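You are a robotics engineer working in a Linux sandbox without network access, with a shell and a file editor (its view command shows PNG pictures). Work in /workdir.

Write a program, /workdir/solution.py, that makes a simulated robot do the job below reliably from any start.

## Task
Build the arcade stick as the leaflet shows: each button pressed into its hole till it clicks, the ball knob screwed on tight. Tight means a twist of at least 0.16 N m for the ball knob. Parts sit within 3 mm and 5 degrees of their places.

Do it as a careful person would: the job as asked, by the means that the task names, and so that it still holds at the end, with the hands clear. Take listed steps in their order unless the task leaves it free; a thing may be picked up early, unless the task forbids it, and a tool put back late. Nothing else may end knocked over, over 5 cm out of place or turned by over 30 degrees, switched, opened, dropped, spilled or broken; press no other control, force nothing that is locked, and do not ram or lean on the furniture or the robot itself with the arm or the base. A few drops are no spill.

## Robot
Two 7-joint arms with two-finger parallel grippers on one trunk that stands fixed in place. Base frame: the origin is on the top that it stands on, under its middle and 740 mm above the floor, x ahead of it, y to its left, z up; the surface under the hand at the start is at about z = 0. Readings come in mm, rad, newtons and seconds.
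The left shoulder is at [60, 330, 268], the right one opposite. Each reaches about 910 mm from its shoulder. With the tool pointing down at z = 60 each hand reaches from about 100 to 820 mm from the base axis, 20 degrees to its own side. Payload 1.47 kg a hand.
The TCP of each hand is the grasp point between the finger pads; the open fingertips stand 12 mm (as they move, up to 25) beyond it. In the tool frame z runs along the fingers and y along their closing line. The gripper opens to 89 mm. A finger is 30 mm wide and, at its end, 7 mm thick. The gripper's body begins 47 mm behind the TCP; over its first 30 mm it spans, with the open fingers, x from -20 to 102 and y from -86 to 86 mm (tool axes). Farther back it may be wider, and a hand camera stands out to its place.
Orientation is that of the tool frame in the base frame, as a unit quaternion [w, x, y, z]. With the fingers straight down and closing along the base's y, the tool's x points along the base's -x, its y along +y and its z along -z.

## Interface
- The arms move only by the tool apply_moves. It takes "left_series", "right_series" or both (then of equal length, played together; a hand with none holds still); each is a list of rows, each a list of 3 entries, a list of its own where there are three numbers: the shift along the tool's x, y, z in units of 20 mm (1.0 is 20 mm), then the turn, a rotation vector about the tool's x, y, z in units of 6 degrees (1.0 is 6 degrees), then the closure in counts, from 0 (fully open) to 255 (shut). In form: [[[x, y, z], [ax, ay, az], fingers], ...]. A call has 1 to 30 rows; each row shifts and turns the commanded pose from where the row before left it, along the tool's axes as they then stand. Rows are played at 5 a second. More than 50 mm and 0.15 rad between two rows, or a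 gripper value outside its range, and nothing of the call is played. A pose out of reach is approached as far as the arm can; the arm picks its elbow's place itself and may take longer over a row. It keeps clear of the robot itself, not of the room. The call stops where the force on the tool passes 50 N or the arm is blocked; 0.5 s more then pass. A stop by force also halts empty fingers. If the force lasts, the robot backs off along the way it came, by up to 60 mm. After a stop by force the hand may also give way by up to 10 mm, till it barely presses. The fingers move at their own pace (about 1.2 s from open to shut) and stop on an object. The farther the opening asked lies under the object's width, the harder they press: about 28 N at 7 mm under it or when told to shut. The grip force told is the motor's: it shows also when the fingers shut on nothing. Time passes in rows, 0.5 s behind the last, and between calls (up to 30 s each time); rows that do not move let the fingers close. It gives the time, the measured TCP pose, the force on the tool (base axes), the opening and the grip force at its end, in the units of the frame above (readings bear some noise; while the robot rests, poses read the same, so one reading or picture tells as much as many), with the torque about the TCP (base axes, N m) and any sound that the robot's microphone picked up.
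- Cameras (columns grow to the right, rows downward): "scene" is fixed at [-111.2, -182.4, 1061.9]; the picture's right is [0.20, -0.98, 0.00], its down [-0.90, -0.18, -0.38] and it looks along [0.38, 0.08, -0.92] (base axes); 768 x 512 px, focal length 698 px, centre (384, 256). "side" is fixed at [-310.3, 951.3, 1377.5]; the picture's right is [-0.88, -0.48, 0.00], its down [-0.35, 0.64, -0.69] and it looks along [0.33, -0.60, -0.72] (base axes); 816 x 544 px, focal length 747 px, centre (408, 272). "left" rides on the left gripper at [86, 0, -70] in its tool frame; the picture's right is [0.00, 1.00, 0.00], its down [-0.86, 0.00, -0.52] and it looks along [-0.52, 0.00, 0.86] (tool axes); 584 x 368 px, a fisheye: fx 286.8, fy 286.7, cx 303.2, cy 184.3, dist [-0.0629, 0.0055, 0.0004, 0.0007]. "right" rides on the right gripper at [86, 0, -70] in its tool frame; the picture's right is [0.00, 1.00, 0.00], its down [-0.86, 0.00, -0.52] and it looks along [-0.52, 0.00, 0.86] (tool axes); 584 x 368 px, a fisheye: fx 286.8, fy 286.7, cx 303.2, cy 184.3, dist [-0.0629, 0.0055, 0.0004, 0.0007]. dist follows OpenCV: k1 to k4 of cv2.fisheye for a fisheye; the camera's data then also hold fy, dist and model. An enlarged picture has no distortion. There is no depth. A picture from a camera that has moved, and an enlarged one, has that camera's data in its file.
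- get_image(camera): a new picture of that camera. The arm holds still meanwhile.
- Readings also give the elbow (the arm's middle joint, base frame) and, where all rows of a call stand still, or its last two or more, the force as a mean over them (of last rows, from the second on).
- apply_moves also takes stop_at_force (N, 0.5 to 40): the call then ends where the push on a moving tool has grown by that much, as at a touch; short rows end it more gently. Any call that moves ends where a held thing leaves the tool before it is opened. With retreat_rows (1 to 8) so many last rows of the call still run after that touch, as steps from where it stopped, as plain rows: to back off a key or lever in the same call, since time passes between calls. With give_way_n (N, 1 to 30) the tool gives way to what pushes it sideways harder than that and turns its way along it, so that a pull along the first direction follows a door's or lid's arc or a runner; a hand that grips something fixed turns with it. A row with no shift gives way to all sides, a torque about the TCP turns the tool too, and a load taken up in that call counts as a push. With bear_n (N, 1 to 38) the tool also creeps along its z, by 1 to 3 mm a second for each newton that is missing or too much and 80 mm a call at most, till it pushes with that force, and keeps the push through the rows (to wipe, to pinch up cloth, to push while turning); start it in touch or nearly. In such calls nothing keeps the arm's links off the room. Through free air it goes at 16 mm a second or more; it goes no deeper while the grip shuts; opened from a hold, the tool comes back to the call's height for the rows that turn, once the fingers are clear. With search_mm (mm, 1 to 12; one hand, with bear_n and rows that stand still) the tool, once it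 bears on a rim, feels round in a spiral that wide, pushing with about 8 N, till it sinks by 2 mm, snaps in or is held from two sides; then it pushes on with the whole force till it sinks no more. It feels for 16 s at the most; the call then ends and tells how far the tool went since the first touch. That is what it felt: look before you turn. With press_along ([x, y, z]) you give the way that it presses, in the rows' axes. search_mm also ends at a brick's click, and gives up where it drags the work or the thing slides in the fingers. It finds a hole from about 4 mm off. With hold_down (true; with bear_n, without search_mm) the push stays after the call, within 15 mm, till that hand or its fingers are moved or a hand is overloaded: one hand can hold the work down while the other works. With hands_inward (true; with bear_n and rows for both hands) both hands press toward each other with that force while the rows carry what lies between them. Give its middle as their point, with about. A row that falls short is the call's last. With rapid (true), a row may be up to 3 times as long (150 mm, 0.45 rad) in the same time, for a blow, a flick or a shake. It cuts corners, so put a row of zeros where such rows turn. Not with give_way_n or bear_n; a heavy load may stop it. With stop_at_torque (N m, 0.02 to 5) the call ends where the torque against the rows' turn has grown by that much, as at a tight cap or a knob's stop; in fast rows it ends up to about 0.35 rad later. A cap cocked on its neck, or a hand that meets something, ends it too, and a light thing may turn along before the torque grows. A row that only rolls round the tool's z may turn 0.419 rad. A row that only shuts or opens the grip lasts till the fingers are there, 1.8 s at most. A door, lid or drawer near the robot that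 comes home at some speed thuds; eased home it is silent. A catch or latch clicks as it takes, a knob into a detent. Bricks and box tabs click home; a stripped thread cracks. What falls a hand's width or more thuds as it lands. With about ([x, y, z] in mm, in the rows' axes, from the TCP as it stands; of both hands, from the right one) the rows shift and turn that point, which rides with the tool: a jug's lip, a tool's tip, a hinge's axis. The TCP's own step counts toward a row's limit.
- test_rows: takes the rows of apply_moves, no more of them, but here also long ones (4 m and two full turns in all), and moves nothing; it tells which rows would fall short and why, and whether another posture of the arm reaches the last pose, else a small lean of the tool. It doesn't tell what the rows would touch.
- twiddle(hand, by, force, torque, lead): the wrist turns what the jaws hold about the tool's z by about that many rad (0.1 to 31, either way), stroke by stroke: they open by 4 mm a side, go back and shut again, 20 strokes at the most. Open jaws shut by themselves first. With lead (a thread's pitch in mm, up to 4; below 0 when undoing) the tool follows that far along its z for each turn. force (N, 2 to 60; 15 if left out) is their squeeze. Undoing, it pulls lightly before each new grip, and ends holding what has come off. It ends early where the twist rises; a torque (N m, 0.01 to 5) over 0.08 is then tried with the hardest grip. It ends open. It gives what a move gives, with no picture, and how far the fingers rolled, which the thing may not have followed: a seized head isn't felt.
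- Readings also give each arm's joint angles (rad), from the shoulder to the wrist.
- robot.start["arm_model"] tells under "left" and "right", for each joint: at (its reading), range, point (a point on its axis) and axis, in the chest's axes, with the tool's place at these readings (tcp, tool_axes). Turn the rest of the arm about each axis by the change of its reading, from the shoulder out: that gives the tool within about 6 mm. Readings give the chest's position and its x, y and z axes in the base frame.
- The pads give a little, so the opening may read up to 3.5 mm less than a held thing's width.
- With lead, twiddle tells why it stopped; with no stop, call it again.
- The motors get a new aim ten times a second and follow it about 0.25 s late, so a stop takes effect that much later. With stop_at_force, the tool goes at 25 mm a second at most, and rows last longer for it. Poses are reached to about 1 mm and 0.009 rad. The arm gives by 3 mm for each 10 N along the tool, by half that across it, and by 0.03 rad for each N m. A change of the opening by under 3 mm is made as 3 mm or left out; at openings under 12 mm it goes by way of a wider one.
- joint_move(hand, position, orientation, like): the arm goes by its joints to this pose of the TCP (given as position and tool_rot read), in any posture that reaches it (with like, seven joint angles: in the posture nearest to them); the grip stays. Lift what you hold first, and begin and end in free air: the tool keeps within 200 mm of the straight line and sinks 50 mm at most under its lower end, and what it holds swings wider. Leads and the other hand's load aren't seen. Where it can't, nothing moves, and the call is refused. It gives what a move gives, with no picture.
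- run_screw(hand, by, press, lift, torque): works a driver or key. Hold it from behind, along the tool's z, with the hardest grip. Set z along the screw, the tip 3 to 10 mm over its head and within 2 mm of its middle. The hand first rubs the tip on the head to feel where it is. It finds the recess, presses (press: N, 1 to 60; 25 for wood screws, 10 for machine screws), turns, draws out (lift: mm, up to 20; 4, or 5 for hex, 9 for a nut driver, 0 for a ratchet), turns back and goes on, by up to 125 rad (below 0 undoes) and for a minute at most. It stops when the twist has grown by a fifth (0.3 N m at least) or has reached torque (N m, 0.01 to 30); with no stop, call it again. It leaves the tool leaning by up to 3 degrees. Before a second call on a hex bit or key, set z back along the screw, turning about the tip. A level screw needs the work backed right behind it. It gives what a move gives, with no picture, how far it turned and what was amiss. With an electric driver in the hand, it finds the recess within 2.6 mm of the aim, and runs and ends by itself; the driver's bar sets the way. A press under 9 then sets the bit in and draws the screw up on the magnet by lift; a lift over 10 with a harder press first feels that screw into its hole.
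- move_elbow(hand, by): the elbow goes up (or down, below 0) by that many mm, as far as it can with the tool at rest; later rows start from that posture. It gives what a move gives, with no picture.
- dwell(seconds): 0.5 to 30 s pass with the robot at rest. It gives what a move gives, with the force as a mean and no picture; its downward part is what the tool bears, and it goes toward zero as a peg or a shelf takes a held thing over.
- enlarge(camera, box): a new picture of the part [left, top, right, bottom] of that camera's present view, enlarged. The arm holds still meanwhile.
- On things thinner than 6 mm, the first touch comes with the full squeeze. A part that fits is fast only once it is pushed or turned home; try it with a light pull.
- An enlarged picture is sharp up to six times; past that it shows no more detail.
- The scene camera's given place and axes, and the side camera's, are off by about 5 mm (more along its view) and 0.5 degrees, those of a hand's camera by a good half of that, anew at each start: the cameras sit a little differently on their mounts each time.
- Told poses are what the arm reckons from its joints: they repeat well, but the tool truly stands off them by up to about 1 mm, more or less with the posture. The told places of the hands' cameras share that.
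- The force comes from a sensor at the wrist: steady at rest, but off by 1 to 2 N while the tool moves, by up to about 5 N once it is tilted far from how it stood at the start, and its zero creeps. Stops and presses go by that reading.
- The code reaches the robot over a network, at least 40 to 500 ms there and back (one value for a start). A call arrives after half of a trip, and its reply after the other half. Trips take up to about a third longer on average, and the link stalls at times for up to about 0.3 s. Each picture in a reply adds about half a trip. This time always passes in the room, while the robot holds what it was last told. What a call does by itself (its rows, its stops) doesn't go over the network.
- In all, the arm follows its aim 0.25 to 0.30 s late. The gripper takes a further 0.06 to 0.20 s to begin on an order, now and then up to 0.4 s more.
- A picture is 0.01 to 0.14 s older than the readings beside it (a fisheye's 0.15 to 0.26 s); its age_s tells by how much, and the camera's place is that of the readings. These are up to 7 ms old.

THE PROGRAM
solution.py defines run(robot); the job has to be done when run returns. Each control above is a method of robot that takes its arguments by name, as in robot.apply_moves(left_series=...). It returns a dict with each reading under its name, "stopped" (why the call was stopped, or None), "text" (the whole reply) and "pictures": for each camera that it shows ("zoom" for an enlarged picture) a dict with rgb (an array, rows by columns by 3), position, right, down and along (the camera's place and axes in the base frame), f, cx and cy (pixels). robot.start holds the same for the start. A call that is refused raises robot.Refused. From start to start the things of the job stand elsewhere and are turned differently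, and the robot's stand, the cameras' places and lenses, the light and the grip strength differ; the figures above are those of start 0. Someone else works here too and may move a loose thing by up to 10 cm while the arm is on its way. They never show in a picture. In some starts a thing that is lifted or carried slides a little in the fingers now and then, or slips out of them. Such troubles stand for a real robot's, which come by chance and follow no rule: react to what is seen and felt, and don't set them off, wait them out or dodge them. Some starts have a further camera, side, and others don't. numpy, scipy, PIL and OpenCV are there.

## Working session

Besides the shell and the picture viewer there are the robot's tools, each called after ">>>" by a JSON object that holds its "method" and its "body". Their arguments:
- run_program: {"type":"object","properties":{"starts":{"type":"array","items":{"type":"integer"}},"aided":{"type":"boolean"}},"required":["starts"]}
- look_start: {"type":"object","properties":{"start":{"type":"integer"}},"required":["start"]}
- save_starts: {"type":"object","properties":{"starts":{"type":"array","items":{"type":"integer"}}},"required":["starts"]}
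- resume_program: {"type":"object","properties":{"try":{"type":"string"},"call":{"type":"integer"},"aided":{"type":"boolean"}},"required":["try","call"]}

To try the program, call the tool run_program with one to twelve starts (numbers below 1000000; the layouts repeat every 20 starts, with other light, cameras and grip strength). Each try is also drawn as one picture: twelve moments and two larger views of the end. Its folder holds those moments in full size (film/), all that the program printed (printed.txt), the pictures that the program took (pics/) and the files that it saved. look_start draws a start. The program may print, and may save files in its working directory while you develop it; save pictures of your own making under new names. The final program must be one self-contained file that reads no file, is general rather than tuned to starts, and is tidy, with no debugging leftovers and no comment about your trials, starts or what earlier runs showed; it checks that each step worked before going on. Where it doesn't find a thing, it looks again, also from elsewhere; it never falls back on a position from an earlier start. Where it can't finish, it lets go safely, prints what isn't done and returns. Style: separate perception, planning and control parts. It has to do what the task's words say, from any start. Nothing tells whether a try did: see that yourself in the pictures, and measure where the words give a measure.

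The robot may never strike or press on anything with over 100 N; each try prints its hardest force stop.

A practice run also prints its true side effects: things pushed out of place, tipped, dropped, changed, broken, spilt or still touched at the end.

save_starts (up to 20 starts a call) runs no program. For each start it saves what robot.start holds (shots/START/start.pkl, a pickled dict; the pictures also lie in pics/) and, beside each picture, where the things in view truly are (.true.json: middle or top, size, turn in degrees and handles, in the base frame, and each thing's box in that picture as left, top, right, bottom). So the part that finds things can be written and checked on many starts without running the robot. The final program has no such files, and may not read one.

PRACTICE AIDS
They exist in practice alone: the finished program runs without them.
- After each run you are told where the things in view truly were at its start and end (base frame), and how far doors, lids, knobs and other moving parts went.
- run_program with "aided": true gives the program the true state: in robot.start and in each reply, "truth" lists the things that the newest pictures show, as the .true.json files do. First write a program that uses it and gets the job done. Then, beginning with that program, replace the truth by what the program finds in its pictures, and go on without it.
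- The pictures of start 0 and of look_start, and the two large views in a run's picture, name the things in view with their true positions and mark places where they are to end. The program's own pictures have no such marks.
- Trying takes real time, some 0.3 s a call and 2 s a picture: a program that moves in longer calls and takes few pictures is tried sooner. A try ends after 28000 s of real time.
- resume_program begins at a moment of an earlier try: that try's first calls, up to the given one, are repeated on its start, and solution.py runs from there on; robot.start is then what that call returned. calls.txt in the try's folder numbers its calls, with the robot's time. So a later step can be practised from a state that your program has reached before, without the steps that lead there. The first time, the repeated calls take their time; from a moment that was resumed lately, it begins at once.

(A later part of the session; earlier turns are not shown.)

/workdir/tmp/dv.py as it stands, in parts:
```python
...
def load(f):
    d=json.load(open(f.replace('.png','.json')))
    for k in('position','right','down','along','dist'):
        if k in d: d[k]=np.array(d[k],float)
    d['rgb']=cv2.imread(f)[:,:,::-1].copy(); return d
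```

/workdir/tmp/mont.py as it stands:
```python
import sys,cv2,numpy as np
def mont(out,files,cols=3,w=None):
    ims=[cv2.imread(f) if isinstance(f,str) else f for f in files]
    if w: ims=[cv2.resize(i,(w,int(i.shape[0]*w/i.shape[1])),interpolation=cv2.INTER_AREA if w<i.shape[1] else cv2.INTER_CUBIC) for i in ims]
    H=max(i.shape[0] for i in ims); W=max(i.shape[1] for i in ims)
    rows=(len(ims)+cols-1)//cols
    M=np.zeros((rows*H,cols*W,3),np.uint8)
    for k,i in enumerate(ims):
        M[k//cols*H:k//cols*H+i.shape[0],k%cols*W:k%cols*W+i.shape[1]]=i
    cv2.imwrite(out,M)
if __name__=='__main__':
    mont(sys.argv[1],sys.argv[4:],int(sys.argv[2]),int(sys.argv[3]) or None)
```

View /workdir/tmp/m1.png

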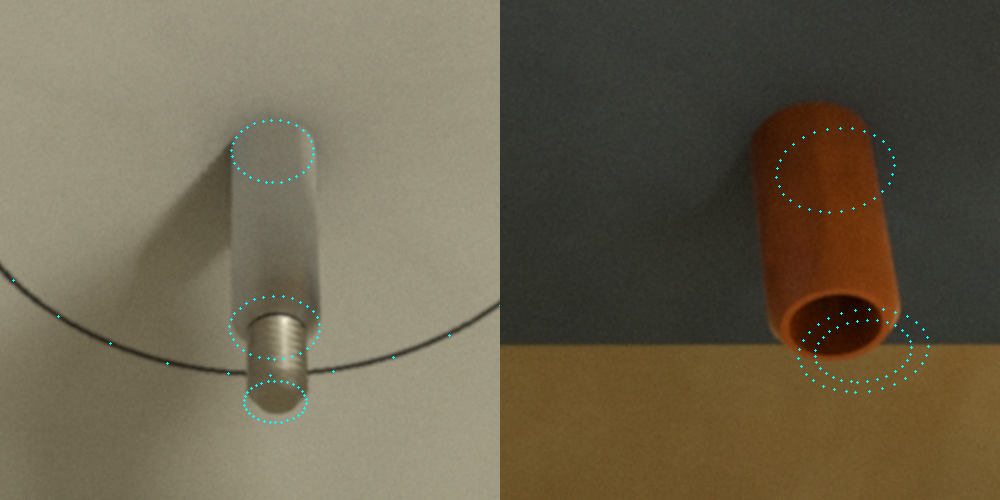

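```bash
cd /workdir
mkdir -p src; cat > build.sh <<'E'
#!/bin/bash
cd /workdir; python3 - "$@" <<'P'
import glob,sys
parts=[open(f).read().strip('\n') for f in sorted(glob.glob('src/*.py'))]
open('core.py','w').write('\n\n\n'.join(parts)+'\n')
parts+=[open(f).read().strip('\n') for f in sys.argv[1:]]
open('solution.py','w').write('\n\n\n'.join(parts)+'\n')
P
python3 -m py_compile solution.py
E
chmod +x build.sh
cat > src/00_head.py <<'E'
"""Builds the arcade stick as its leaflet shows.

Order: the red, yellow, green and blue pairs of buttons, then the shaft sleeve,
the dust washer and the ball knob.  Lengths are in mm and forces in newtons;
points are in the base frame unless a name says otherwise.

Sections: the kit, geometry, perception, planning, control, the job.
"""
import itertools
from dataclasses import dataclass

import cv2
import numpy as np
from scipy.ndimage import gaussian_filter, gaussian_filter1d, map_coordinates
from scipy.optimize import least_squares
from scipy.spatial.transform import Rotation

# =============================================================================
# The kit and the hand
# =============================================================================

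# The case, in its own frame: origin under its middle, y from the buttons to the stick.
CASE_HALF = np.array([105.0, 150.0])
PANEL_Z = 52.0
HOLE_RADIUS = 15.0
HOLES = np.array([(x + row, y) for x, y in ((-24, 0), (-10, -37), (-10, -76), (-17, -115))
                  for row in (0, 39)], float)
HOLE_COLOURS = ("red", "red", "yellow", "yellow", "green", "green", "blue", "blue")
SHAFT = np.array([0.0, 88.0])
SHAFT_TOP_Z = 89.0
RING_RADIUS = 36.0          # printed on the panel round the shaft
HOLDER_Z = 20.0

# The hand, in the tool frame.
CAMERA_PLACE = np.array([86.0, 0.0, -70.0])
CAMERA_PITCH = 31.1         # degrees between the camera's view and the fingers
FULL_GAP = 88.8
FINGER_HALF_WIDTH = 15.0
FINGER_THICKNESS = 7.0
SHOULDERS = {"left": np.array([60.0, 330.0]), "right": np.array([60.0, -330.0])}


class Trouble(Exception):
    """A step could not be done."""
E
cat > src/10_geometry.py <<'E'
# =============================================================================
# Geometry
# =============================================================================

UP = np.array([0.0, 0.0, 1.0])
FINGERS_DOWN = np.diag([-1.0, 1.0, -1.0])


def unit(vector):
    return vector / np.linalg.norm(vector, axis=-1, keepdims=True)


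def at_height(xy, z):
    xy = np.asarray(xy, float)[..., :2]
    return np.concatenate([xy, np.full(xy.shape[:-1] + (1,), float(z))], axis=-1)


def turn(rotation_vector):
    return Rotation.from_rotvec(rotation_vector).as_matrix()


def turn_vector(matrix):
    return Rotation.from_matrix(matrix).as_rotvec()


def yaw(degrees):
    return turn(np.radians(degrees) * UP)


def bearing(vector):
    return float(np.degrees(np.arctan2(vector[1], vector[0])))


def wrap(degrees):
    return (degrees + 180.0) % 360.0 - 180.0


def angle_between(a, b):
    return float(np.degrees(np.arctan2(np.linalg.norm(np.cross(a, b)), np.dot(a, b))))


def swing(start, end):
    """The smallest rotation that takes one direction to another."""
    axis = np.cross(start, end)
    if np.linalg.norm(axis) < 1e-9:
        return np.eye(3) if np.dot(start, end) > 0 else FINGERS_DOWN
    return turn(unit(axis) * np.radians(angle_between(start, end)))


def tool_axes(heading, pitch=0.0):
    """Fingers down.  At heading 0 the camera is on the robot's side of the hand;
    a positive pitch swings the fingertips toward the camera's side."""
    return yaw(heading) @ turn([0.0, np.radians(pitch), 0.0]) @ FINGERS_DOWN


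def heading_and_lean(axes):
    """Splits an orientation into a heading and a rotation vector about a level axis."""
    lean = swing(-UP, axes[:, 2])
    heading = bearing(-(lean.T @ axes)[:, 0])
    return heading, yaw(-heading) @ turn_vector(lean)


def fingertip_reach(gap):
    """How far the fingertips stand beyond the TCP: the fingers swing on 55 mm links."""
    return np.sqrt(55.0 ** 2 - (35.5 - (FULL_GAP - gap) / 2) ** 2) - 30.3


@dataclass
class Pose:
    position: np.ndarray
    axes: np.ndarray

    def to_base(self, points):
        return self.position + np.asarray(points, float) @ self.axes.T

    def to_local(self, points):
        return (np.asarray(points, float) - self.position) @ self.axes

    def moved(self, shift):
        return Pose(self.position + shift, self.axes)

    def at_z(self, z):
        return Pose(at_height(self.position, z), self.axes)


@dataclass
class Case:
    middle: np.ndarray
    heading: float

    def to_base(self, xy, z=PANEL_Z):
        return at_height(self.middle + np.asarray(xy, float) @ yaw(self.heading)[:2, :2].T, z)

    def to_local(self, points):
        return (np.asarray(points, float)[..., :2] - self.middle) @ yaw(self.heading)[:2, :2]

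    def covers(self, point, margin=0.0):
        return bool(np.all(np.abs(self.to_local(point)) < CASE_HALF + margin))
E
cat > src/20_view.py <<'E'
# =============================================================================
# Perception: cameras
# =============================================================================

class View:
    """A picture and its camera.  The mount is the camera's offset from its told
    place: a shift (mm) and a turn (rad) in the camera's own axes."""

    def __init__(self, picture, mount=np.zeros(6)):
        self.picture = picture
        self.rgb = picture.get("rgb")
        told = np.column_stack([picture["right"], picture["down"], picture["along"]])
        self.origin = np.asarray(picture["position"], float) + told @ mount[:3]
        self.axes = told @ turn(mount[3:])
        self.focal = np.array([picture["f"], picture.get("fy", picture["f"])], float)
        self.centre = np.array([picture["cx"], picture["cy"]], float) - 0.5
        self.fisheye = picture["dist"] if picture.get("model") == "fisheye" else None

    def _bend(self, angle):
        return angle * (1 + sum(k * angle ** (2 * n + 2) for n, k in enumerate(self.fisheye)))

    def project(self, points):
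        local = (np.asarray(points, float) - self.origin) @ self.axes
        if self.fisheye is None:
            scale = 1.0 / np.maximum(local[..., 2], 1e-3)
        else:
            radius = np.maximum(np.hypot(local[..., 0], local[..., 1]), 1e-9)
            scale = self._bend(np.arctan2(radius, local[..., 2])) / radius
        return local[..., :2] * scale[..., None] * self.focal + self.centre

    def rays(self, pixels):
        flat = (np.asarray(pixels, float) - self.centre) / self.focal
        depth = np.ones(flat.shape[:-1])
        if self.fisheye is not None:
            bent = np.maximum(np.linalg.norm(flat, axis=-1), 1e-9)
            angle = bent.copy()
            for _ in range(8):
                angle += bent - self._bend(angle)
            depth = bent / np.tan(angle)
        return unit(np.concatenate([flat, depth[..., None]], axis=-1)) @ self.axes.T

    def on_level(self, pixels, z):
        rays = self.rays(pixels)
        return self.origin + rays * (z - self.origin[2]) / np.minimum(rays[..., 2:], -1e-3)

    def sample(self, channel, points):
        """Values of a one-channel image where the points are seen; NaN outside it."""
        pixels = self.project(points)
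        return map_coordinates(channel, [pixels[..., 1], pixels[..., 0]], order=1, cval=np.nan)

    def grey(self):
        return gaussian_filter(self.rgb.mean(axis=2), 0.8)

    def plan(self, z, low, high, step=1.0):
        """The level plane at z as a map (rows along x, columns along y), and where it is seen."""
        x, y = np.meshgrid(np.arange(low[0], high[0], step), np.arange(low[1], high[1], step),
                           indexing="ij")
        pixels = self.project(at_height(np.stack([x, y], axis=-1), z)).astype(np.float32)
        seen = np.all((pixels >= 0) & (pixels <= np.array(self.rgb.shape[1::-1]) - 1), axis=-1)
        return cv2.remap(self.rgb, pixels[..., 0], pixels[..., 1], cv2.INTER_LINEAR), seen
E
cat > src/22_case.py <<'E'
# =============================================================================
# Perception: the case
# =============================================================================

def hole_candidates(view, low, high):
    """Middles of round dark spots of a hole's size that lie in a bright surface."""
    image, seen = view.plan(PANEL_Z, low, high)
    grey = cv2.GaussianBlur(image.mean(axis=2).astype(np.float32), (0, 0), 1.0)
    around = cv2.morphologyEx(grey, cv2.MORPH_CLOSE, np.ones((37, 37), np.uint8))
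    dark = ((grey < 0.55 * around) & seen).astype(np.uint8)
    _, _, stats, middles = cv2.connectedComponentsWithStats(dark, connectivity=4)
    width, height, area = stats[:, 2], stats[:, 3], stats[:, 4]
    round_spot = (area > 400) & (area < 950) & (np.maximum(width, height) < 38)
    return middles[round_spot][:, ::-1] + low


def find_case(view):
    """The case as told by its pattern of empty holes, or None."""
    spots = hole_candidates(view, np.array([50.0, -650.0]), np.array([700.0, 650.0]))
    best = (np.inf, None)
    for first, second in itertools.permutations(spots, 2):
        if abs(np.linalg.norm(second - first) - 39.0) > 3.0:
            continue
        heading = bearing(second - first)
        for hole in HOLES[::2]:
            case = Case(first - (yaw(heading)[:2, :2] @ hole), heading)
            apart = np.linalg.norm(case.to_base(HOLES)[:, None, :2] - spots, axis=2)
            matched = apart.min(axis=1) < 9.0
            if matched.sum() < 7:
                continue
            model, found = HOLES[matched], spots[apart.argmin(axis=1)[matched]]
            spread = (model - model.mean(axis=0)) @ [1, 1j], (found - found.mean(axis=0)) @ [1, 1j]
            fitted = float(np.degrees(np.angle(np.vdot(*spread))))
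            case = Case(found.mean(axis=0) - yaw(fitted)[:2, :2] @ model.mean(axis=0), fitted)
            error = np.linalg.norm(case.to_base(model)[:, :2] - found, axis=1).mean()
            if error < 2.0 and error - matched.sum() < best[0]:
                best = (error - matched.sum(), case)
    return best[1]


def circle_profiles(view, channel, middle, radius, angles, reach):
    """Image values across a level circle: the points (angle by offset) and their values."""
    offsets = np.arange(-reach, reach + 0.01, 0.1)
    outward = np.column_stack([np.cos(angles), np.sin(angles), np.zeros(len(angles))])
    points = middle + outward[:, None] * (radius + offsets)[None, :, None]
    values = view.sample(channel, points)
    seen = ~np.isnan(values).any(axis=1)
    return points[seen], gaussian_filter1d(values[seen], 2.0, axis=1)


def peaks(points, response):
    """The point of the highest response along each profile, refined between samples."""
    rows = np.arange(len(response))
    top = response[:, 1:-1].argmax(axis=1) + 1
    before, here, after = (response[rows, top + k] for k in (-1, 0, 1))
    shift = np.clip(0.5 * (before - after) / np.minimum(before - 2 * here + after, -1e-9), -1, 1)
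    return points[rows, top] + shift[:, None] * (points[rows, top + 1] - points[rows, top]), here


def panel_marks(view, case, empty_holes, reach):
    """Pixels on the panel's circles, as rows of (u, v, circle's x, circle's y, radius).

    Of a hole only the half nearer the camera is used: the far half shows its wall."""
    grey = view.grey()
    marks = [np.zeros((0, 5))]
    circles = [(HOLES[index], HOLE_RADIUS) for index in empty_holes] + [(SHAFT, RING_RADIUS)]
    for place, radius in circles:
        middle = case.to_base(place)
        if radius == HOLE_RADIUS:
            angles = np.radians(bearing(view.origin - middle) + np.linspace(-90, 90, 36))
        else:
            angles = np.radians(np.arange(0, 360, 3.0))
        points, values = circle_profiles(view, grey, middle, radius, angles, reach)
        if not len(points):
            continue
        if radius == HOLE_RADIUS:
            found, _ = peaks(points, np.gradient(values, axis=1))
            clear = values[:, 0] < 0.6 * values[:, -1]
        else:
            found, darkest = peaks(points, -values)
            clear = -darkest < 0.85 * np.minimum(values[:, 0], values[:, -1])
        pixels = view.project(found[clear])
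        marks.append(np.column_stack([pixels, np.tile([*place, radius], (len(pixels), 1))]))
    return np.vstack(marks)


def mark_errors(view, case, marks, z=PANEL_Z):
    """How far the marks lie off their circles, in mm as seen from 200 mm away."""
    points = view.on_level(marks[:, :2], z)
    off = np.linalg.norm(case.to_local(points) - marks[:, 2:4], axis=1) - marks[:, 4]
    return off * 200.0 / np.linalg.norm(points - view.origin, axis=1)


def calibrate(pictures, case):
    """Finds a hand camera's mount and the case together from several views of the bare panel.

    Returns the mount, the case and the typical error that is left."""
    count = len(pictures)
    scale = np.array([1.0, 1.0, 1.0, 0.003, 0.003, 0.003])

    def unpack(values):
        return (values[:6] * scale, Case(values[6:8], values[8]), PANEL_Z + values[9],
                values[10:].reshape(count, 3))

    def views_of(values):
        mount, _, z, wander = unpack(values)
        views = [View(picture, mount) for picture in pictures]
        for view, shift in zip(views, wander):
            view.origin = view.origin + shift + (PANEL_Z - z) * UP
        return views

    def errors(values, marks):
        _, seen_case, z, wander = unpack(values)
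        fits = [mark_errors(view, seen_case, rows) / 0.4 for view, rows in zip(views_of(values), marks)]
        return np.concatenate(fits + [values[:6] / 3.0, [(z - PANEL_Z) / 0.4], wander.ravel() / 0.3])

    values = np.concatenate([np.zeros(6), case.middle, [case.heading], np.zeros(1 + 3 * count)])
    for reach in (9.0, 4.0, 1.5):
        marks = [panel_marks(view, unpack(values)[1], range(len(HOLES)), reach)
                 for view in views_of(values)]
        fit = least_squares(errors, values, args=(marks,), loss="soft_l1", max_nfev=30)
        values = fit.x
    enough = sum(len(rows) for rows in marks) > 120 * count
    mount, case, _, _ = unpack(values)
    return mount, case, 0.4 * float(np.median(np.abs(fit.fun))) if enough else np.inf
E
cat > src/40_arm.py <<'E'
# =============================================================================
# Control
# =============================================================================

class Arm:
    """One arm with its gripper and camera.  It follows the commanded pose, since
    every row is a step from it."""

    GAPS = (0.0, 7.9, 18.7, 36.7, 54.0, 72.0, FULL_GAP)
    COUNTS = (252, 230, 200, 150, 100, 50, 0)
    SHUT = 255
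    GIVE = np.array([0.15, 0.15, 0.3])      # mm per newton, tool axes

    def __init__(self, robot, side):
        self.robot = robot
        self.side = side
        self.reply = robot.start
        self.lens = {key: value for key, value in robot.start["pictures"][side].items() if key != "rgb"}
        self.picture_size = np.array(robot.start["pictures"][side]["rgb"].shape[1::-1])
        self.mount = np.zeros(6)
        self.aim = self.pose
        self.counts = 0 if self.gap > FULL_GAP - 3 else self.SHUT

    # ---- readings

    def reading(self, name):
        return np.asarray(self.reply[f"{self.side}_{name}"], float)

    @property
    def pose(self):
        return Pose(self.reading("position"),
                    Rotation.from_quat(np.roll(self.reading("tool_rot"), -1)).as_matrix())

    @property
    def gap(self):
        return float(self.reading("finger_gap"))

    @property
    def force(self):
        return self.reading("mean force" if f"{self.side}_mean force" in self.reply else "force")

    # ---- motion

    def _wrist_angle(self, pose):
        """The heading counted from the arm's bearing; the wrist's end stop is at 0 and 360."""
        return (heading_and_lean(pose.axes)[0] - self._bearing(pose.position)) % 360.0

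    def _bearing(self, position):
        return bearing(position[:2] - SHOULDERS[self.side])

    def _rows(self, poses, step, turn_step=0.13):
        """Rows through the poses in straight lines, turning the way the wrist has room."""
        rows, here = [], self.aim
        joint = np.degrees(self.reading("joint angles")[6]) * (1 if self.side == "left" else -1)
        wrist = 180.0 + joint + wrap(self._wrist_angle(here) - 180.0 - joint)
        for goal in poses:
            heading, lean = heading_and_lean(here.axes)
            goal_heading, goal_lean = heading_and_lean(goal.axes)
            swept = wrap(self._bearing(goal.position) - self._bearing(here.position))
            change = wrap(goal_heading - heading)
            if not -30.0 < wrist + change - swept < 390.0:
                change = self._wrist_angle(goal) - wrist + swept
            wrist += change - swept
            turning = np.hypot(np.radians(change), np.linalg.norm(goal_lean - lean))
            shift = goal.position - here.position
            count = int(np.ceil(max(np.linalg.norm(shift) / step, turning / turn_step, 1e-6)))
            for share in np.arange(1, count + 1) / count:
                axes = yaw(heading + share * change) @ turn(lean + share * (goal_lean - lean)) @ FINGERS_DOWN
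                rows.append(self._row(here.axes.T @ shift / count, turn_vector(here.axes.T @ axes)))
                here = Pose(here.position + shift / count, axes)
        return rows

    def _row(self, shift=np.zeros(3), rotation=np.zeros(3)):
        return [(shift / 20.0).tolist(), (np.degrees(rotation) / 6.0).tolist(), int(self.counts)]

    def _take(self, reply):
        self.reply = reply
        self.fell_short = "out of reach" in reply["text"]
        return reply

    def _play(self, rows, **options):
        return self._take(self.robot.apply_moves(**{f"{self.side}_series": rows}, **options))

    def _adopt_pose(self):
        """Takes the commanded pose from the readings, after a call that ended by itself."""
        pose = self.pose
        self.aim = pose.moved(-pose.axes @ (self.GIVE * (pose.axes.T @ self.force)))

    def move(self, *poses, step=35.0, rest=2, **options):
        """Moves through the poses.  Returns whether it got to the last one."""
        rows = self._rows(poses, step) + [self._row()] * rest
        for first in range(0, len(rows), 30):
            reply = self._play(rows[first:first + 30], **options)
            if reply["stopped"] or self.fell_short:
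                self._adopt_pose()
                return False
        self.aim = poses[-1]
        return True

    def can_reach(self, *poses):
        rows = self._rows(poses, 150.0, 0.6)[:30]
        return self.robot.test_rows(**{f"{self.side}_series": rows})

    def set_gap(self, gap):
        """Sets the opening that goes with the next rows."""
        self.counts = int(round(np.interp(gap, self.GAPS, self.COUNTS))) if gap > 0 else self.SHUT

    def fingers(self, gap):
        self.set_gap(gap)
        self._play([self._row()])

    # ---- camera

    def camera_at(self, pose):
        """The hand camera as it would stand with the tool at a pose."""
        pitch = np.radians(CAMERA_PITCH)
        right, along = np.array([0.0, 1.0, 0.0]), np.array([-np.sin(pitch), 0.0, np.cos(pitch)])
        return View({**self.lens, "position": pose.to_base(CAMERA_PLACE), "right": pose.axes @ right,
                     "down": pose.axes @ np.cross(along, right), "along": pose.axes @ along}, self.mount)

    def look(self):
        return View(self.robot.get_image(camera=self.side)["pictures"][self.side], self.mount)

    def zoom(self, middle, radius):
        """An enlarged picture of a ball of space."""
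        camera = self.camera_at(self.pose)
        half = camera.focal[0] * np.arcsin(min(0.8, radius / np.linalg.norm(middle - camera.origin)))
        half = float(np.clip(half, 24.0, self.picture_size[1] / 2 - 1))
        centre = np.clip(camera.project(middle), half, self.picture_size - half)
        box = [int(value) for value in (*(centre - half), *(centre + half))]
        return View(self.robot.enlarge(camera=self.side, box=box)["pictures"]["zoom"], self.mount)
E
cat > src/30_plan.py <<'E'
# =============================================================================
# Planning
# =============================================================================

INWARD = {"left": 90.0, "right": -90.0}     # the heading with the camera toward the other arm


def looking_at(target, distance, heading, pitch=CAMERA_PITCH):
    """The tool pose that puts a point in the middle of the hand camera's picture."""
    axes = tool_axes(heading, pitch)
    along = axes @ [-np.sin(np.radians(CAMERA_PITCH)), 0.0, np.cos(np.radians(CAMERA_PITCH))]
    return Pose(target - distance * along - axes @ CAMERA_PLACE, axes)


def calibration_poses(side, case):
    """Views of the holes that differ in roll, place, height and pitch."""
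    middle = case.to_base(HOLES.mean(axis=0))
    inward = INWARD[side]
    rolls = [Pose(middle + 135.0 * UP, tool_axes(inward * share)) for share in (0.0, 1.0, 2.0)]
    aside = yaw(inward) @ [20.0, 70.0, 0.0]
    shifts = [Pose(middle + 100.0 * UP + aside * [sign, 1.0, 0.0], tool_axes(inward)) for sign in (1, -1)]
    return rolls + shifts + [looking_at(middle, 230.0, inward)]
E
cat > tmp/e4.py <<'E'
def run(robot):
    import pickle, time
    arms={s:Arm(robot,s) for s in('left','right')}
    T=robot.start['truth']; saved={'truth':T,'views':[]}
    def keep(tag,v,a,**k): saved['views'].append(dict(tag=tag,pic=v.picture,side=a.side,pose=(a.pose.position,a.pose.axes),gap=a.gap,**k)); return v
    out={'left':1,'right':-1}
    case=None
    for s,a in arms.items():
        a.move(Pose(np.array([330,out[s]*max(200,out[s]*a.pose.position[1]),300.]),a.aim.axes),looking_at(np.array([280,out[s]*200,0.]),400,INWARD[s]))
        v=keep('survey',a.look(),a); c=find_case(v); print(s,c,a.reply['stopped'],a.fell_short); case=case or c
    for s,a in arms.items():
        o=arms['right' if s=='left' else 'left']
        o.move(Pose(np.array([320,out[o.side]*430,260.]),tool_axes(INWARD[o.side])))
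        pics=[]
        for p in calibration_poses(s,case):
            ok=a.move(p); 
            if not ok: print('short',a.reply['text'][-400:])
            pics.append(keep('calib',a.zoom(case.to_base(HOLES.mean(0)),80),a).picture)
        t=time.time(); a.mount,c,e=calibrate(pics,case); print(s,a.mount[:3].round(2),np.degrees(a.mount[3:]).round(2),c,round(e,3),round(time.time()-t,1))
        saved[s]=a.mount; saved['case'+s]=(c.middle,c.heading)
        a.move(looking_at(c.to_base([0,out[s]*270],0),300,INWARD[s])); 
        r=robot.get_image(camera=s); keep('holder',View(r['pictures'][s]),a,truth=r['truth'])
        for t in r['truth']:
            if any(k in t['name'] for k in('button','knob','washer','shaft')) and (t['centre'][1]-c.middle[1])*out[s]>0:
                P=np.array(t['centre'])
                ok=a.move(Pose(at_height(P,130),tool_axes(INWARD[s])))
                if not ok: print('short',t['name'],P,a.pose.position)
                keep('part',a.zoom(P,40),a,truth=t)
        a.move(Pose(c.to_base(SHAFT,130),tool_axes(INWARD[s]))); keep('shaft',a.zoom(c.to_base(SHAFT,60),48),a)
    r=a.can_reach(Pose(np.array([215,-309,130.]),tool_axes(180)),Pose(np.array([215,-309,46.]),tool_axes(180))); print(r)
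    r=a.can_reach(Pose(np.array([215,-309,130.]),tool_axes(180,-5)),Pose(np.array([215,-309,46.]),tool_axes(180,-5))); print(r)
    pickle.dump(saved,open('saved.pkl','wb'))
E
./build.sh tmp/e4.py
```

```text
(no output)
```

>>> {"method": "run_program", "body": {"starts": [0,4,15], "aided": true}}

```text
start 0: the program ran to its end; ended at 99 s after 62 calls; force stops 0; side effects: none; picture: runs/007_start0/film.png
truly, at the start (base frame, mm): shaft sleeve middle [337.0, 196.0, 33.0], turned -90.0 degrees; dust washer middle [337.0, 132.0, 29.0], turned -90.0 degrees; green arcade button middle [215.0, 191.0, 20.0], turned -90.0 degrees; red arcade button middle [215.0, 129.0, 20.0], turned -90.0 degrees; yellow arcade button middle [238.0, 247.0, 16.0], turned -34.0 degrees; blue arcade button middle [273.0, 129.0, 20.0], turned -90.0 degrees; yellow arcade button middle [215.0, -309.0, 20.0], turned -90.0 degrees; blue arcade button middle [284.0, -464.0, 16.0], turned 23.0 degrees; red arcade button middle [273.0, -309.0, 20.0], turned -90.0 degrees; green arcade button middle [226.0, -421.0, 16.0], turned 84.0 degrees; ball knob middle [337.0, -340.0, 37.0], turned -90.0 degrees; arcade stick leaflet middle [517.0, -357.0, 133.0], turned -91.0 degrees; teal t-shirt middle [530.0, 34.0, 46.0], its own corners (two of the hem, then the upper outer ends) [[629.0, -9.0, 2.0], [597.0, 10.0, 2.0], [627.0, 73.0, 31.0], [626.0, 60.0, 4.0]], the middle of its top edge [472.0, 55.0, 79.0], 13% lying open; sleeve holder middle [277.0, 160.0, 16.0], turned -90.0 degrees; ball holder middle [277.0, -340.0, 14.0], turned -90.0 degrees; arcade stick case middle [282.0, -90.0, 45.0], turned -90.0 degrees
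truly, at the end (base frame, mm): shaft sleeve middle [337.0, 196.0, 33.0], turned -90.0 degrees; dust washer middle [337.0, 132.0, 29.0], turned -90.0 degrees; green arcade button middle [215.0, 191.0, 20.0], turned -90.0 degrees; red arcade button middle [215.0, 129.0, 20.0], turned -90.0 degrees; yellow arcade button middle [238.0, 247.0, 16.0], turned -34.0 degrees; blue arcade button middle [273.0, 129.0, 20.0], turned -90.0 degrees; yellow arcade button middle [215.0, -309.0, 20.0], turned -90.0 degrees; blue arcade button middle [284.0, -464.0, 16.0], turned 23.0 degrees; red arcade button middle [273.0, -309.0, 20.0], turned -90.0 degrees; green arcade button middle [226.0, -421.0, 16.0], turned 84.0 degrees; ball knob middle [337.0, -340.0, 37.0], turned -90.0 degrees; arcade stick case middle [282.0, -90.0, 45.0], turned -90.0 degrees; sleeve holder middle [277.0, 160.0, 16.0], turned -90.0 degrees; green lead middle [344.0, 420.0, 3.0]; teal t-shirt middle [530.0, 34.0, 46.0], its own corners (two of the hem, then the upper outer ends) [[629.0, -9.0, 2.0], [597.0, 10.0, 2.0], [627.0, 73.0, 31.0], [626.0, 60.0, 4.0]], the middle of its top edge [472.0, 55.0, 79.0], 13% lying open; yellow lead middle [344.0, 490.0, 3.0]
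centre': [337.0, 196.0, 33.0], 'size': [14.0, 13.0, 27.0], 'yaw': -90.0, 'tilt': 0, 'foot_top_z': [20.0, 47.0]}, {'name': 'dust washer', 'centre': [337.0, 132.0, 29.0], 'size': [38.0, 36.0, 2.0], 'yaw': -90.0, 'tilt': 0, 'foot_top_z': [28.0, 30.0]}, {'name': 'green arcade button', 'centre': [215.0, 191.0, 20.0], 'size': [33.0, 33.0, 32.0], 'yaw': -90.0, 'tilt': 0, 'foot_top_z': [4.0, 36.0]}, {'name': 'red arcade button', 'centre': [215.0, 129.0, 20.0], 'size': [33.0, 33.0, 32.0], 'yaw': -90.0, 'tilt': 0, 'foot_top_z': [4.0, 36.0]}, {'name': 'yellow arcade button', 'centre': [238.0, 247.0, 16.0], 'size': [33.0, 33.0, 32.0], 'yaw': -34.0, 'tilt': 0, 'foot_top_z': [0.0, 32.0]}, {'name': 'blue arcade button', 'centre': [273.0, 129.0, 20.0], 'size': [33.0, 33.0, 32.0], 'yaw': -90.0, 'tilt': 0, 'foot_top_z': [4.0, 36.0]}, {'name': 'yellow arcade button', 'centre': [215.0, -309.0, 20.0], 'size': [33.0, 33.0, 32.0], 'yaw': -90.0, 'tilt': 0, 'foot_top_z': [4.0, 36.0]}, {'name': 'blue arcade button', 'centre': [284.0, -464.0, 16.0], 'size': [33.0, 33.0, 32.0], 'yaw': 23.0, 'tilt': 0, 'foot_top_z': [0.0, 32.0]}, {'name': 'red arcade button', 'centre': [273.0, -309.0, 20.0], 'size': [33.0, 33.0, 32.0], 'yaw': -90.0, 'tilt': 0, 'foot_top_z': [4.0, 36.0]}, {'name': 'green arcade button', 'centre': [226.0, -421.0, 16.0], 'size': [33.0, 33.0, 32.0], 'yaw': 84.0, 'tilt': 0, 'foot_top_z': [0.0, 32.0]}, {'name': 'ball knob', 'centre': [337.0, -340.0, 37.0], 'size': [35.0, 35.0, 33.0], 'yaw': -90.0, 'tilt': 0, 'foot_top_z': [20.0, 53.0]}, {'name': 'arcade stick case', 'centre': [282.0, -90.0, 45.0], 'size': [300.0, 210.0, 89.0], 'yaw': -90.0, 'tilt': 0, 'foot_top_z': [0.0, 89.0]}, {'name': 'sleeve holder', 'centre': [277.0, 160.0, 16.0], 'size': [130.0, 190.0, 32.0], 'yaw': -90.0, 'tilt': 0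, 'foot_top_z': [0.0, 32.0]}, {'name': 'green lead', 'centre': [344.0, 420.0, 3.0], 'corners': [[420.0, 435.0, 2.0], [250.0, 442.0, 7.0], [250.0, 398.0, 7.0], [422.0, 407.0, 2.0]], 'top_z': 7.0}, {'name': 'teal t-shirt', 'centre': [530.0, 34.0, 46.0], 'corners': [[485.0, 151.0, 10.0], [443.0, -52.0, 68.0], [626.0, -68.0, 15.0], [611.0, 129.0, 5.0]], 'top_z': 141.0, 'own_corners': [[629.0, -9.0, 2.0], [597.0, 10.0, 2.0], [627.0, 73.0, 31.0], [626.0, 60.0, 4.0]], 'lies_open': 0.13, 'neck': [472.0, 55.0, 79.0]}, {'name': 'yellow lead', 'centre': [344.0, 490.0, 3.0], 'corners': [[421.0, 506.0, 2.0], [250.0, 512.0, 7.0], [250.0, 468.0, 7.0], [418.0, 469.0, 2.0]], 'top_z': 7.0}], 'pictures': {}}

start 4: the program ran to its end; ended at 101 s after 63 calls; force stops 0; side effects: none; picture: runs/007_start4/film.png
truly, at the start (base frame, mm): shaft sleeve middle [337.0, 346.0, 33.0], turned -90.0 degrees; dust washer middle [337.0, 282.0, 29.0], turned -90.0 degrees; green arcade button middle [215.0, 341.0, 20.0], turned -90.0 degrees; red arcade button middle [215.0, 279.0, 20.0], turned -90.0 degrees; yellow arcade button middle [271.0, 399.0, 16.0], turned -88.0 degrees; blue arcade button middle [274.0, 341.0, 20.0], turned 87.0 degrees; yellow arcade button middle [215.0, -159.0, 20.0], turned -90.0 degrees; blue arcade button middle [246.0, -310.0, 16.0], turned 23.0 degrees; red arcade button middle [273.0, -159.0, 20.0], turned -90.0 degrees; green arcade button middle [273.0, -221.0, 20.0], turned -90.0 degrees; ball knob middle [337.0, -190.0, 37.0], turned -90.0 degrees; arcade stick leaflet middle [520.0, -185.0, 133.0], turned -89.0 degrees; sleeve holder middle [277.0, 310.0, 16.0], turned -90.0 degrees; arcade stick case middle [282.0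, 60.0, 45.0], turned -90.0 degrees; teal t-shirt middle [530.0, 184.0, 46.0], its own corners (two of the hem, then the upper outer ends) [[629.0, 141.0, 2.0], [597.0, 160.0, 2.0], [627.0, 223.0, 31.0], [626.0, 210.0, 4.0]], the middle of its top edge [472.0, 205.0, 79.0], 13% lying open; ball holder middle [277.0, -190.0, 14.0], turned -90.0 degrees
truly, at the end (base frame, mm): shaft sleeve middle [337.0, 346.0, 33.0], turned -90.0 degrees; dust washer middle [337.0, 282.0, 29.0], turned -90.0 degrees; green arcade button middle [215.0, 341.0, 20.0], turned -90.0 degrees; red arcade button middle [215.0, 279.0, 20.0], turned -90.0 degrees; yellow arcade button middle [271.0, 399.0, 16.0], turned -88.0 degrees; blue arcade button middle [274.0, 341.0, 20.0], turned 87.0 degrees; yellow arcade button middle [215.0, -159.0, 20.0], turned -90.0 degrees; blue arcade button middle [246.0, -310.0, 16.0], turned 23.0 degrees; red arcade button middle [273.0, -159.0, 20.0], turned -90.0 degrees; green arcade button middle [273.0, -221.0, 20.0], turned -90.0 degrees; ball knob middle [337.0, -190.0, 37.0], turned -90.0 degrees; arcade stick case middle [282.0, 60.0, 45.0], turned -90.0 degrees; sleeve holder middle [277.0, 310.0, 16.0], turned -90.0 degrees; teal t-shirt middle [530.0, 184.0, 46.0], its own corners (two of the hem, then the upper outer ends) [[629.0, 141.0, 2.0], [597.0, 160.0, 2.0], [627.0, 223.0, 31.0], [626.0, 210.0, 4.0]], the middle of its top edge [472.0, 205.0, 79.0], 13% lying open; green lead middle [344.0, 570.0, 3.0]; green jack plug middle [217.0, 548.0, 7.0], turned -101.0 degrees
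me': 'shaft sleeve', 'centre': [337.0, 346.0, 33.0], 'size': [14.0, 13.0, 27.0], 'yaw': -90.0, 'tilt': 0, 'foot_top_z': [20.0, 47.0]}, {'name': 'dust washer', 'centre': [337.0, 282.0, 29.0], 'size': [38.0, 36.0, 2.0], 'yaw': -90.0, 'tilt': 0, 'foot_top_z': [28.0, 30.0]}, {'name': 'green arcade button', 'centre': [215.0, 341.0, 20.0], 'size': [33.0, 33.0, 32.0], 'yaw': -90.0, 'tilt': 0, 'foot_top_z': [4.0, 36.0]}, {'name': 'red arcade button', 'centre': [215.0, 279.0, 20.0], 'size': [33.0, 33.0, 32.0], 'yaw': -90.0, 'tilt': 0, 'foot_top_z': [4.0, 36.0]}, {'name': 'yellow arcade button', 'centre': [271.0, 399.0, 16.0], 'size': [33.0, 33.0, 32.0], 'yaw': -88.0, 'tilt': 0, 'foot_top_z': [0.0, 32.0]}, {'name': 'blue arcade button', 'centre': [274.0, 341.0, 20.0], 'size': [33.0, 33.0, 32.0], 'yaw': 87.0, 'tilt': 0, 'foot_top_z': [4.0, 36.0]}, {'name': 'yellow arcade button', 'centre': [215.0, -159.0, 20.0], 'size': [33.0, 33.0, 32.0], 'yaw': -90.0, 'tilt': 0, 'foot_top_z': [4.0, 36.0]}, {'name': 'blue arcade button', 'centre': [246.0, -310.0, 16.0], 'size': [33.0, 33.0, 32.0], 'yaw': 23.0, 'tilt': 0, 'foot_top_z': [0.0, 32.0]}, {'name': 'red arcade button', 'centre': [273.0, -159.0, 20.0], 'size': [33.0, 33.0, 32.0], 'yaw': -90.0, 'tilt': 0, 'foot_top_z': [4.0, 36.0]}, {'name': 'green arcade button', 'centre': [273.0, -221.0, 20.0], 'size': [33.0, 33.0, 32.0], 'yaw': -90.0, 'tilt': 0, 'foot_top_z': [4.0, 36.0]}, {'name': 'ball knob', 'centre': [337.0, -190.0, 37.0], 'size': [35.0, 35.0, 33.0], 'yaw': -90.0, 'tilt': 0, 'foot_top_z': [20.0, 53.0]}, {'name': 'arcade stick case', 'centre': [282.0, 60.0, 45.0], 'size': [300.0, 210.0, 89.0], 'yaw': -90.0, 'tilt': 0, 'foot_top_z': [0.0, 89.0]}, {'name': 'sleeve holder', 'centre': [277.0, 310.0, 16.0], 'size': [130.0, 190.0, 32.0], 'yaw':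 -90.0, 'tilt': 0, 'foot_top_z': [0.0, 32.0]}, {'name': 'teal t-shirt', 'centre': [530.0, 184.0, 46.0], 'corners': [[485.0, 301.0, 10.0], [443.0, 98.0, 68.0], [626.0, 82.0, 15.0], [611.0, 279.0, 5.0]], 'top_z': 141.0, 'own_corners': [[629.0, 141.0, 2.0], [597.0, 160.0, 2.0], [627.0, 223.0, 31.0], [626.0, 210.0, 4.0]], 'lies_open': 0.13, 'neck': [472.0, 205.0, 79.0]}, {'name': 'green lead', 'centre': [344.0, 570.0, 3.0], 'corners': [[420.0, 585.0, 2.0], [250.0, 592.0, 7.0], [250.0, 548.0, 7.0], [422.0, 557.0, 2.0]], 'top_z': 7.0}, {'name': 'green jack plug', 'centre': [217.0, 548.0, 7.0], 'size': [14.0, 14.0, 70.0], 'yaw': -101.0, 'tilt': 90, 'foot_top_z': [0.0, 14.0]}], 'pictures': {}}

start 15: the program ran to its end; ended at 93 s after 63 calls; force stops 0; side effects: none; picture: runs/007_start15/film.png
truly, at the start (base frame, mm): shaft sleeve middle [337.0, 396.0, 33.0], turned -90.0 degrees; dust washer middle [337.0, 332.0, 29.0], turned -90.0 degrees; green arcade button middle [215.0, 391.0, 20.0], turned -90.0 degrees; red arcade button middle [215.0, 329.0, 20.0], turned -90.0 degrees; yellow arcade button middle [273.0, 391.0, 20.0], turned -90.0 degrees; blue arcade button middle [273.0, 329.0, 20.0], turned -90.0 degrees; yellow arcade button middle [223.0, -101.0, 20.0], turned -91.0 degrees; blue arcade button middle [230.0, -271.0, 16.0], turned -22.0 degrees; red arcade button middle [281.0, -102.0, 20.0], turned -91.0 degrees; green arcade button middle [290.0, -251.0, 16.0], turned -158.0 degrees; ball knob middle [345.0, -134.0, 37.0], turned -91.0 degrees; sleeve holder middle [277.0, 360.0, 16.0], turned -90.0 degrees; teal t-shirt middle [530.0, 234.0, 46.0], its own corners (two of the hem, then the upper outer ends) [[629.0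, 191.0, 2.0], [597.0, 210.0, 2.0], [627.0, 273.0, 31.0], [626.0, 260.0, 4.0]], the middle of its top edge [472.0, 255.0, 79.0], 13% lying open; arcade stick case middle [282.0, 110.0, 45.0], turned -90.0 degrees; green lead middle [344.0, 620.0, 3.0]; green jack plug middle [217.0, 598.0, 7.0], turned -101.0 degrees
truly, at the end (base frame, mm): shaft sleeve middle [337.0, 396.0, 33.0], turned -90.0 degrees; dust washer middle [337.0, 332.0, 29.0], turned -90.0 degrees; green arcade button middle [215.0, 391.0, 20.0], turned -90.0 degrees; red arcade button middle [215.0, 329.0, 20.0], turned -90.0 degrees; yellow arcade button middle [273.0, 391.0, 20.0], turned -90.0 degrees; blue arcade button middle [273.0, 329.0, 20.0], turned -90.0 degrees; yellow arcade button middle [223.0, -101.0, 20.0], turned -91.0 degrees; blue arcade button middle [230.0, -271.0, 16.0], turned -22.0 degrees; red arcade button middle [281.0, -102.0, 20.0], turned -91.0 degrees; green arcade button middle [290.0, -251.0, 16.0], turned -158.0 degrees; ball knob middle [345.0, -134.0, 37.0], turned -91.0 degrees; arcade stick case middle [282.0, 110.0, 45.0], turned -90.0 degrees; sleeve holder middle [277.0, 360.0, 16.0], turned -90.0 degrees; teal t-shirt middle [530.0, 234.0, 46.0], its own corners (two of the hem, then the upper outer ends) [[629.0, 191.0, 2.0], [597.0, 210.0, 2.0], [627.0, 273.0, 31.0], [626.0, 260.0, 4.0]], the middle of its top edge [472.0, 255.0, 79.0], 13% lying open; green jack plug middle [217.0, 598.0, 7.0], turned -101.0 degrees; green lead middle [344.0, 620.0, 3.0]
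shaft sleeve', 'centre': [337.0, 396.0, 33.0], 'size': [14.0, 13.0, 27.0], 'yaw': -90.0, 'tilt': 0, 'foot_top_z': [20.0, 47.0]}, {'name': 'dust washer', 'centre': [337.0, 332.0, 29.0], 'size': [38.0, 36.0, 2.0], 'yaw': -90.0, 'tilt': 0, 'foot_top_z': [28.0, 30.0]}, {'name': 'green arcade button', 'centre': [215.0, 391.0, 20.0], 'size': [33.0, 33.0, 32.0], 'yaw': -90.0, 'tilt': 0, 'foot_top_z': [4.0, 36.0]}, {'name': 'red arcade button', 'centre': [215.0, 329.0, 20.0], 'size': [33.0, 33.0, 32.0], 'yaw': -90.0, 'tilt': 0, 'foot_top_z': [4.0, 36.0]}, {'name': 'yellow arcade button', 'centre': [273.0, 391.0, 20.0], 'size': [33.0, 33.0, 32.0], 'yaw': -90.0, 'tilt': 0, 'foot_top_z': [4.0, 36.0]}, {'name': 'blue arcade button', 'centre': [273.0, 329.0, 20.0], 'size': [33.0, 33.0, 32.0], 'yaw': -90.0, 'tilt': 0, 'foot_top_z': [4.0, 36.0]}, {'name': 'yellow arcade button', 'centre': [223.0, -101.0, 20.0], 'size': [33.0, 33.0, 32.0], 'yaw': -91.0, 'tilt': 0, 'foot_top_z': [4.0, 36.0]}, {'name': 'blue arcade button', 'centre': [230.0, -271.0, 16.0], 'size': [33.0, 33.0, 32.0], 'yaw': -22.0, 'tilt': 0, 'foot_top_z': [0.0, 32.0]}, {'name': 'red arcade button', 'centre': [281.0, -102.0, 20.0], 'size': [33.0, 33.0, 32.0], 'yaw': -91.0, 'tilt': 0, 'foot_top_z': [4.0, 36.0]}, {'name': 'green arcade button', 'centre': [290.0, -251.0, 16.0], 'size': [33.0, 33.0, 32.0], 'yaw': -158.0, 'tilt': 0, 'foot_top_z': [0.0, 32.0]}, {'name': 'ball knob', 'centre': [345.0, -134.0, 37.0], 'size': [35.0, 35.0, 33.0], 'yaw': -91.0, 'tilt': 0, 'foot_top_z': [20.0, 53.0]}, {'name': 'arcade stick case', 'centre': [282.0, 110.0, 45.0], 'size': [300.0, 210.0, 89.0], 'yaw': -90.0, 'tilt': 0, 'foot_top_z': [0.0, 89.0]}, {'name': 'sleeve holder', 'centre': [277.0, 360.0, 16.0], 'size': [130.0, 190.0, 32.0], 'yaw':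 -90.0, 'tilt': 0, 'foot_top_z': [0.0, 32.0]}, {'name': 'teal t-shirt', 'centre': [530.0, 234.0, 46.0], 'corners': [[485.0, 351.0, 10.0], [443.0, 148.0, 68.0], [626.0, 132.0, 15.0], [611.0, 329.0, 5.0]], 'top_z': 141.0, 'own_corners': [[629.0, 191.0, 2.0], [597.0, 210.0, 2.0], [627.0, 273.0, 31.0], [626.0, 260.0, 4.0]], 'lies_open': 0.13, 'neck': [472.0, 255.0, 79.0]}, {'name': 'green jack plug', 'centre': [217.0, 598.0, 7.0], 'size': [14.0, 14.0, 70.0], 'yaw': -101.0, 'tilt': 90, 'foot_top_z': [0.0, 14.0]}, {'name': 'green lead', 'centre': [344.0, 620.0, 3.0], 'corners': [[420.0, 635.0, 2.0], [250.0, 642.0, 7.0], [250.0, 598.0, 7.0], [422.0, 607.0, 2.0]], 'top_z': 7.0}], 'pictures': {}}
```

```bash
cd /workdir
for s in 0 4 15; do cut -c1-520 runs/007_start$s/printed.txt | sed "s/'truth'.*//"; done | grep -v "^left_\|^right_\|^chest"; cat > tmp/show4.py <<'E'
import sys,pickle; sys.path[:0]=['/workdir/tmp','/workdir']
from mont import *
ims=[]
for s in sys.argv[3:]:
    d=pickle.load(open(f'/workdir/runs/{s}/saved.pkl','rb'))
    ims+=[v['pic']['rgb'][:,:,::-1].copy() for v in d['views'] if v['tag'] in sys.argv[1].split(',')]
c=int(sys.argv[2]); mont('/workdir/tmp/m1.png',ims,c,1500//c)
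E
python3 tmp/show4.py part,shaft 9 007_start0 007_start4 007_start15
```

```text
left None None False
right Case(middle=array([285.10993772, -90.88740527]), heading=-0.3458380037205661) None False
left [3.57 3.8  3.  ] [ 0.25  0.13 -0.03] Case(middle=array([281.55920933, -90.21818952]), heading=np.float64(0.0129351563616706)) 0.074 0.4
right [-2.08 -1.96 -1.15] [-0.23 -0.02 -0.41] Case(middle=array([282.47360212, -90.08193522]), heading=np.float64(0.016944566875438438)) 0.047 0.5
{'stopped': None, 'text': 'right hand would fall short: row 4 (row 4: joint 2, 4 at its end (1 is at the shoulder); short by 27.0 mm and 0.0 rad; another posture of the arm reaches the last pose)', 'right hand would fall short': 'row 4 (row 4: joint 2, 4 at its end (1 is at the shoulder); short by 27.0 mm and 0.0 rad; another posture of the arm reaches the last pose)', 
{'stopped': None, 'text': 'every row is in reach', 'every row is in reach': '', 
left Case(middle=array([280.54113557,  60.33896248]), heading=0.11572204283987116) None False
right Case(middle=array([280.16169457,  61.21741329]), heading=0.6343579295195301) None False
left [-3.52  0.65  2.38] [0.13 0.24 0.17] Case(middle=array([281.76024194,  60.77756044]), heading=np.float64(-0.04306215318946921)) 0.068 0.5
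right [-0.71  0.19 -2.05] [-0.23 -0.15  0.38] Case(middle=array([280.82821403,  60.93635041]), heading=np.float64(0.036904692193542345)) 0.055 0.5
{'stopped': None, 'text': 'right hand would fall short: row 5 (row 5: joint 2, 4 at its end (1 is at the shoulder); short by 27.0 mm and 0.0 rad; another posture of the arm reaches the last pose)', 'right hand would fall short': 'row 5 (row 5: joint 2, 4 at its end (1 is at the shoulder); short by 27.0 mm and 0.0 rad; another posture of the arm reaches the last pose)', 
{'stopped': None, 'text': 'every row is in reach', 'every row is in reach': '', 
left Case(middle=array([278.99510218, 108.63741287]), heading=-0.13393447065081512) None False
right None None False
left [-1.89  1.45  1.01] [ 0.13 -0.23  0.03] Case(middle=array([282.1986744 , 109.97424131]), heading=np.float64(-0.14245530985452556)) 0.053 0.5
right [-0.5   1.1  -0.08] [ 0.2   0.23 -0.1 ] Case(middle=array([282.173435 , 109.6596405]), heading=np.float64(-0.02813667250869533)) 0.057 0.4
{'stopped': None, 'text': 'right hand would fall short: row 5 (row 5: joint 2, 4 at its end (1 is at the shoulder); short by 26.0 mm and 0.0 rad; another posture of the arm reaches the last pose)', 'right hand would fall short': 'row 5 (row 5: joint 2, 4 at its end (1 is at the shoulder); short by 26.0 mm and 0.0 rad; another posture of the arm reaches the last pose)', 
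{'stopped': None, 'text': 'every row is in reach', 'every row is in reach': '', 
```

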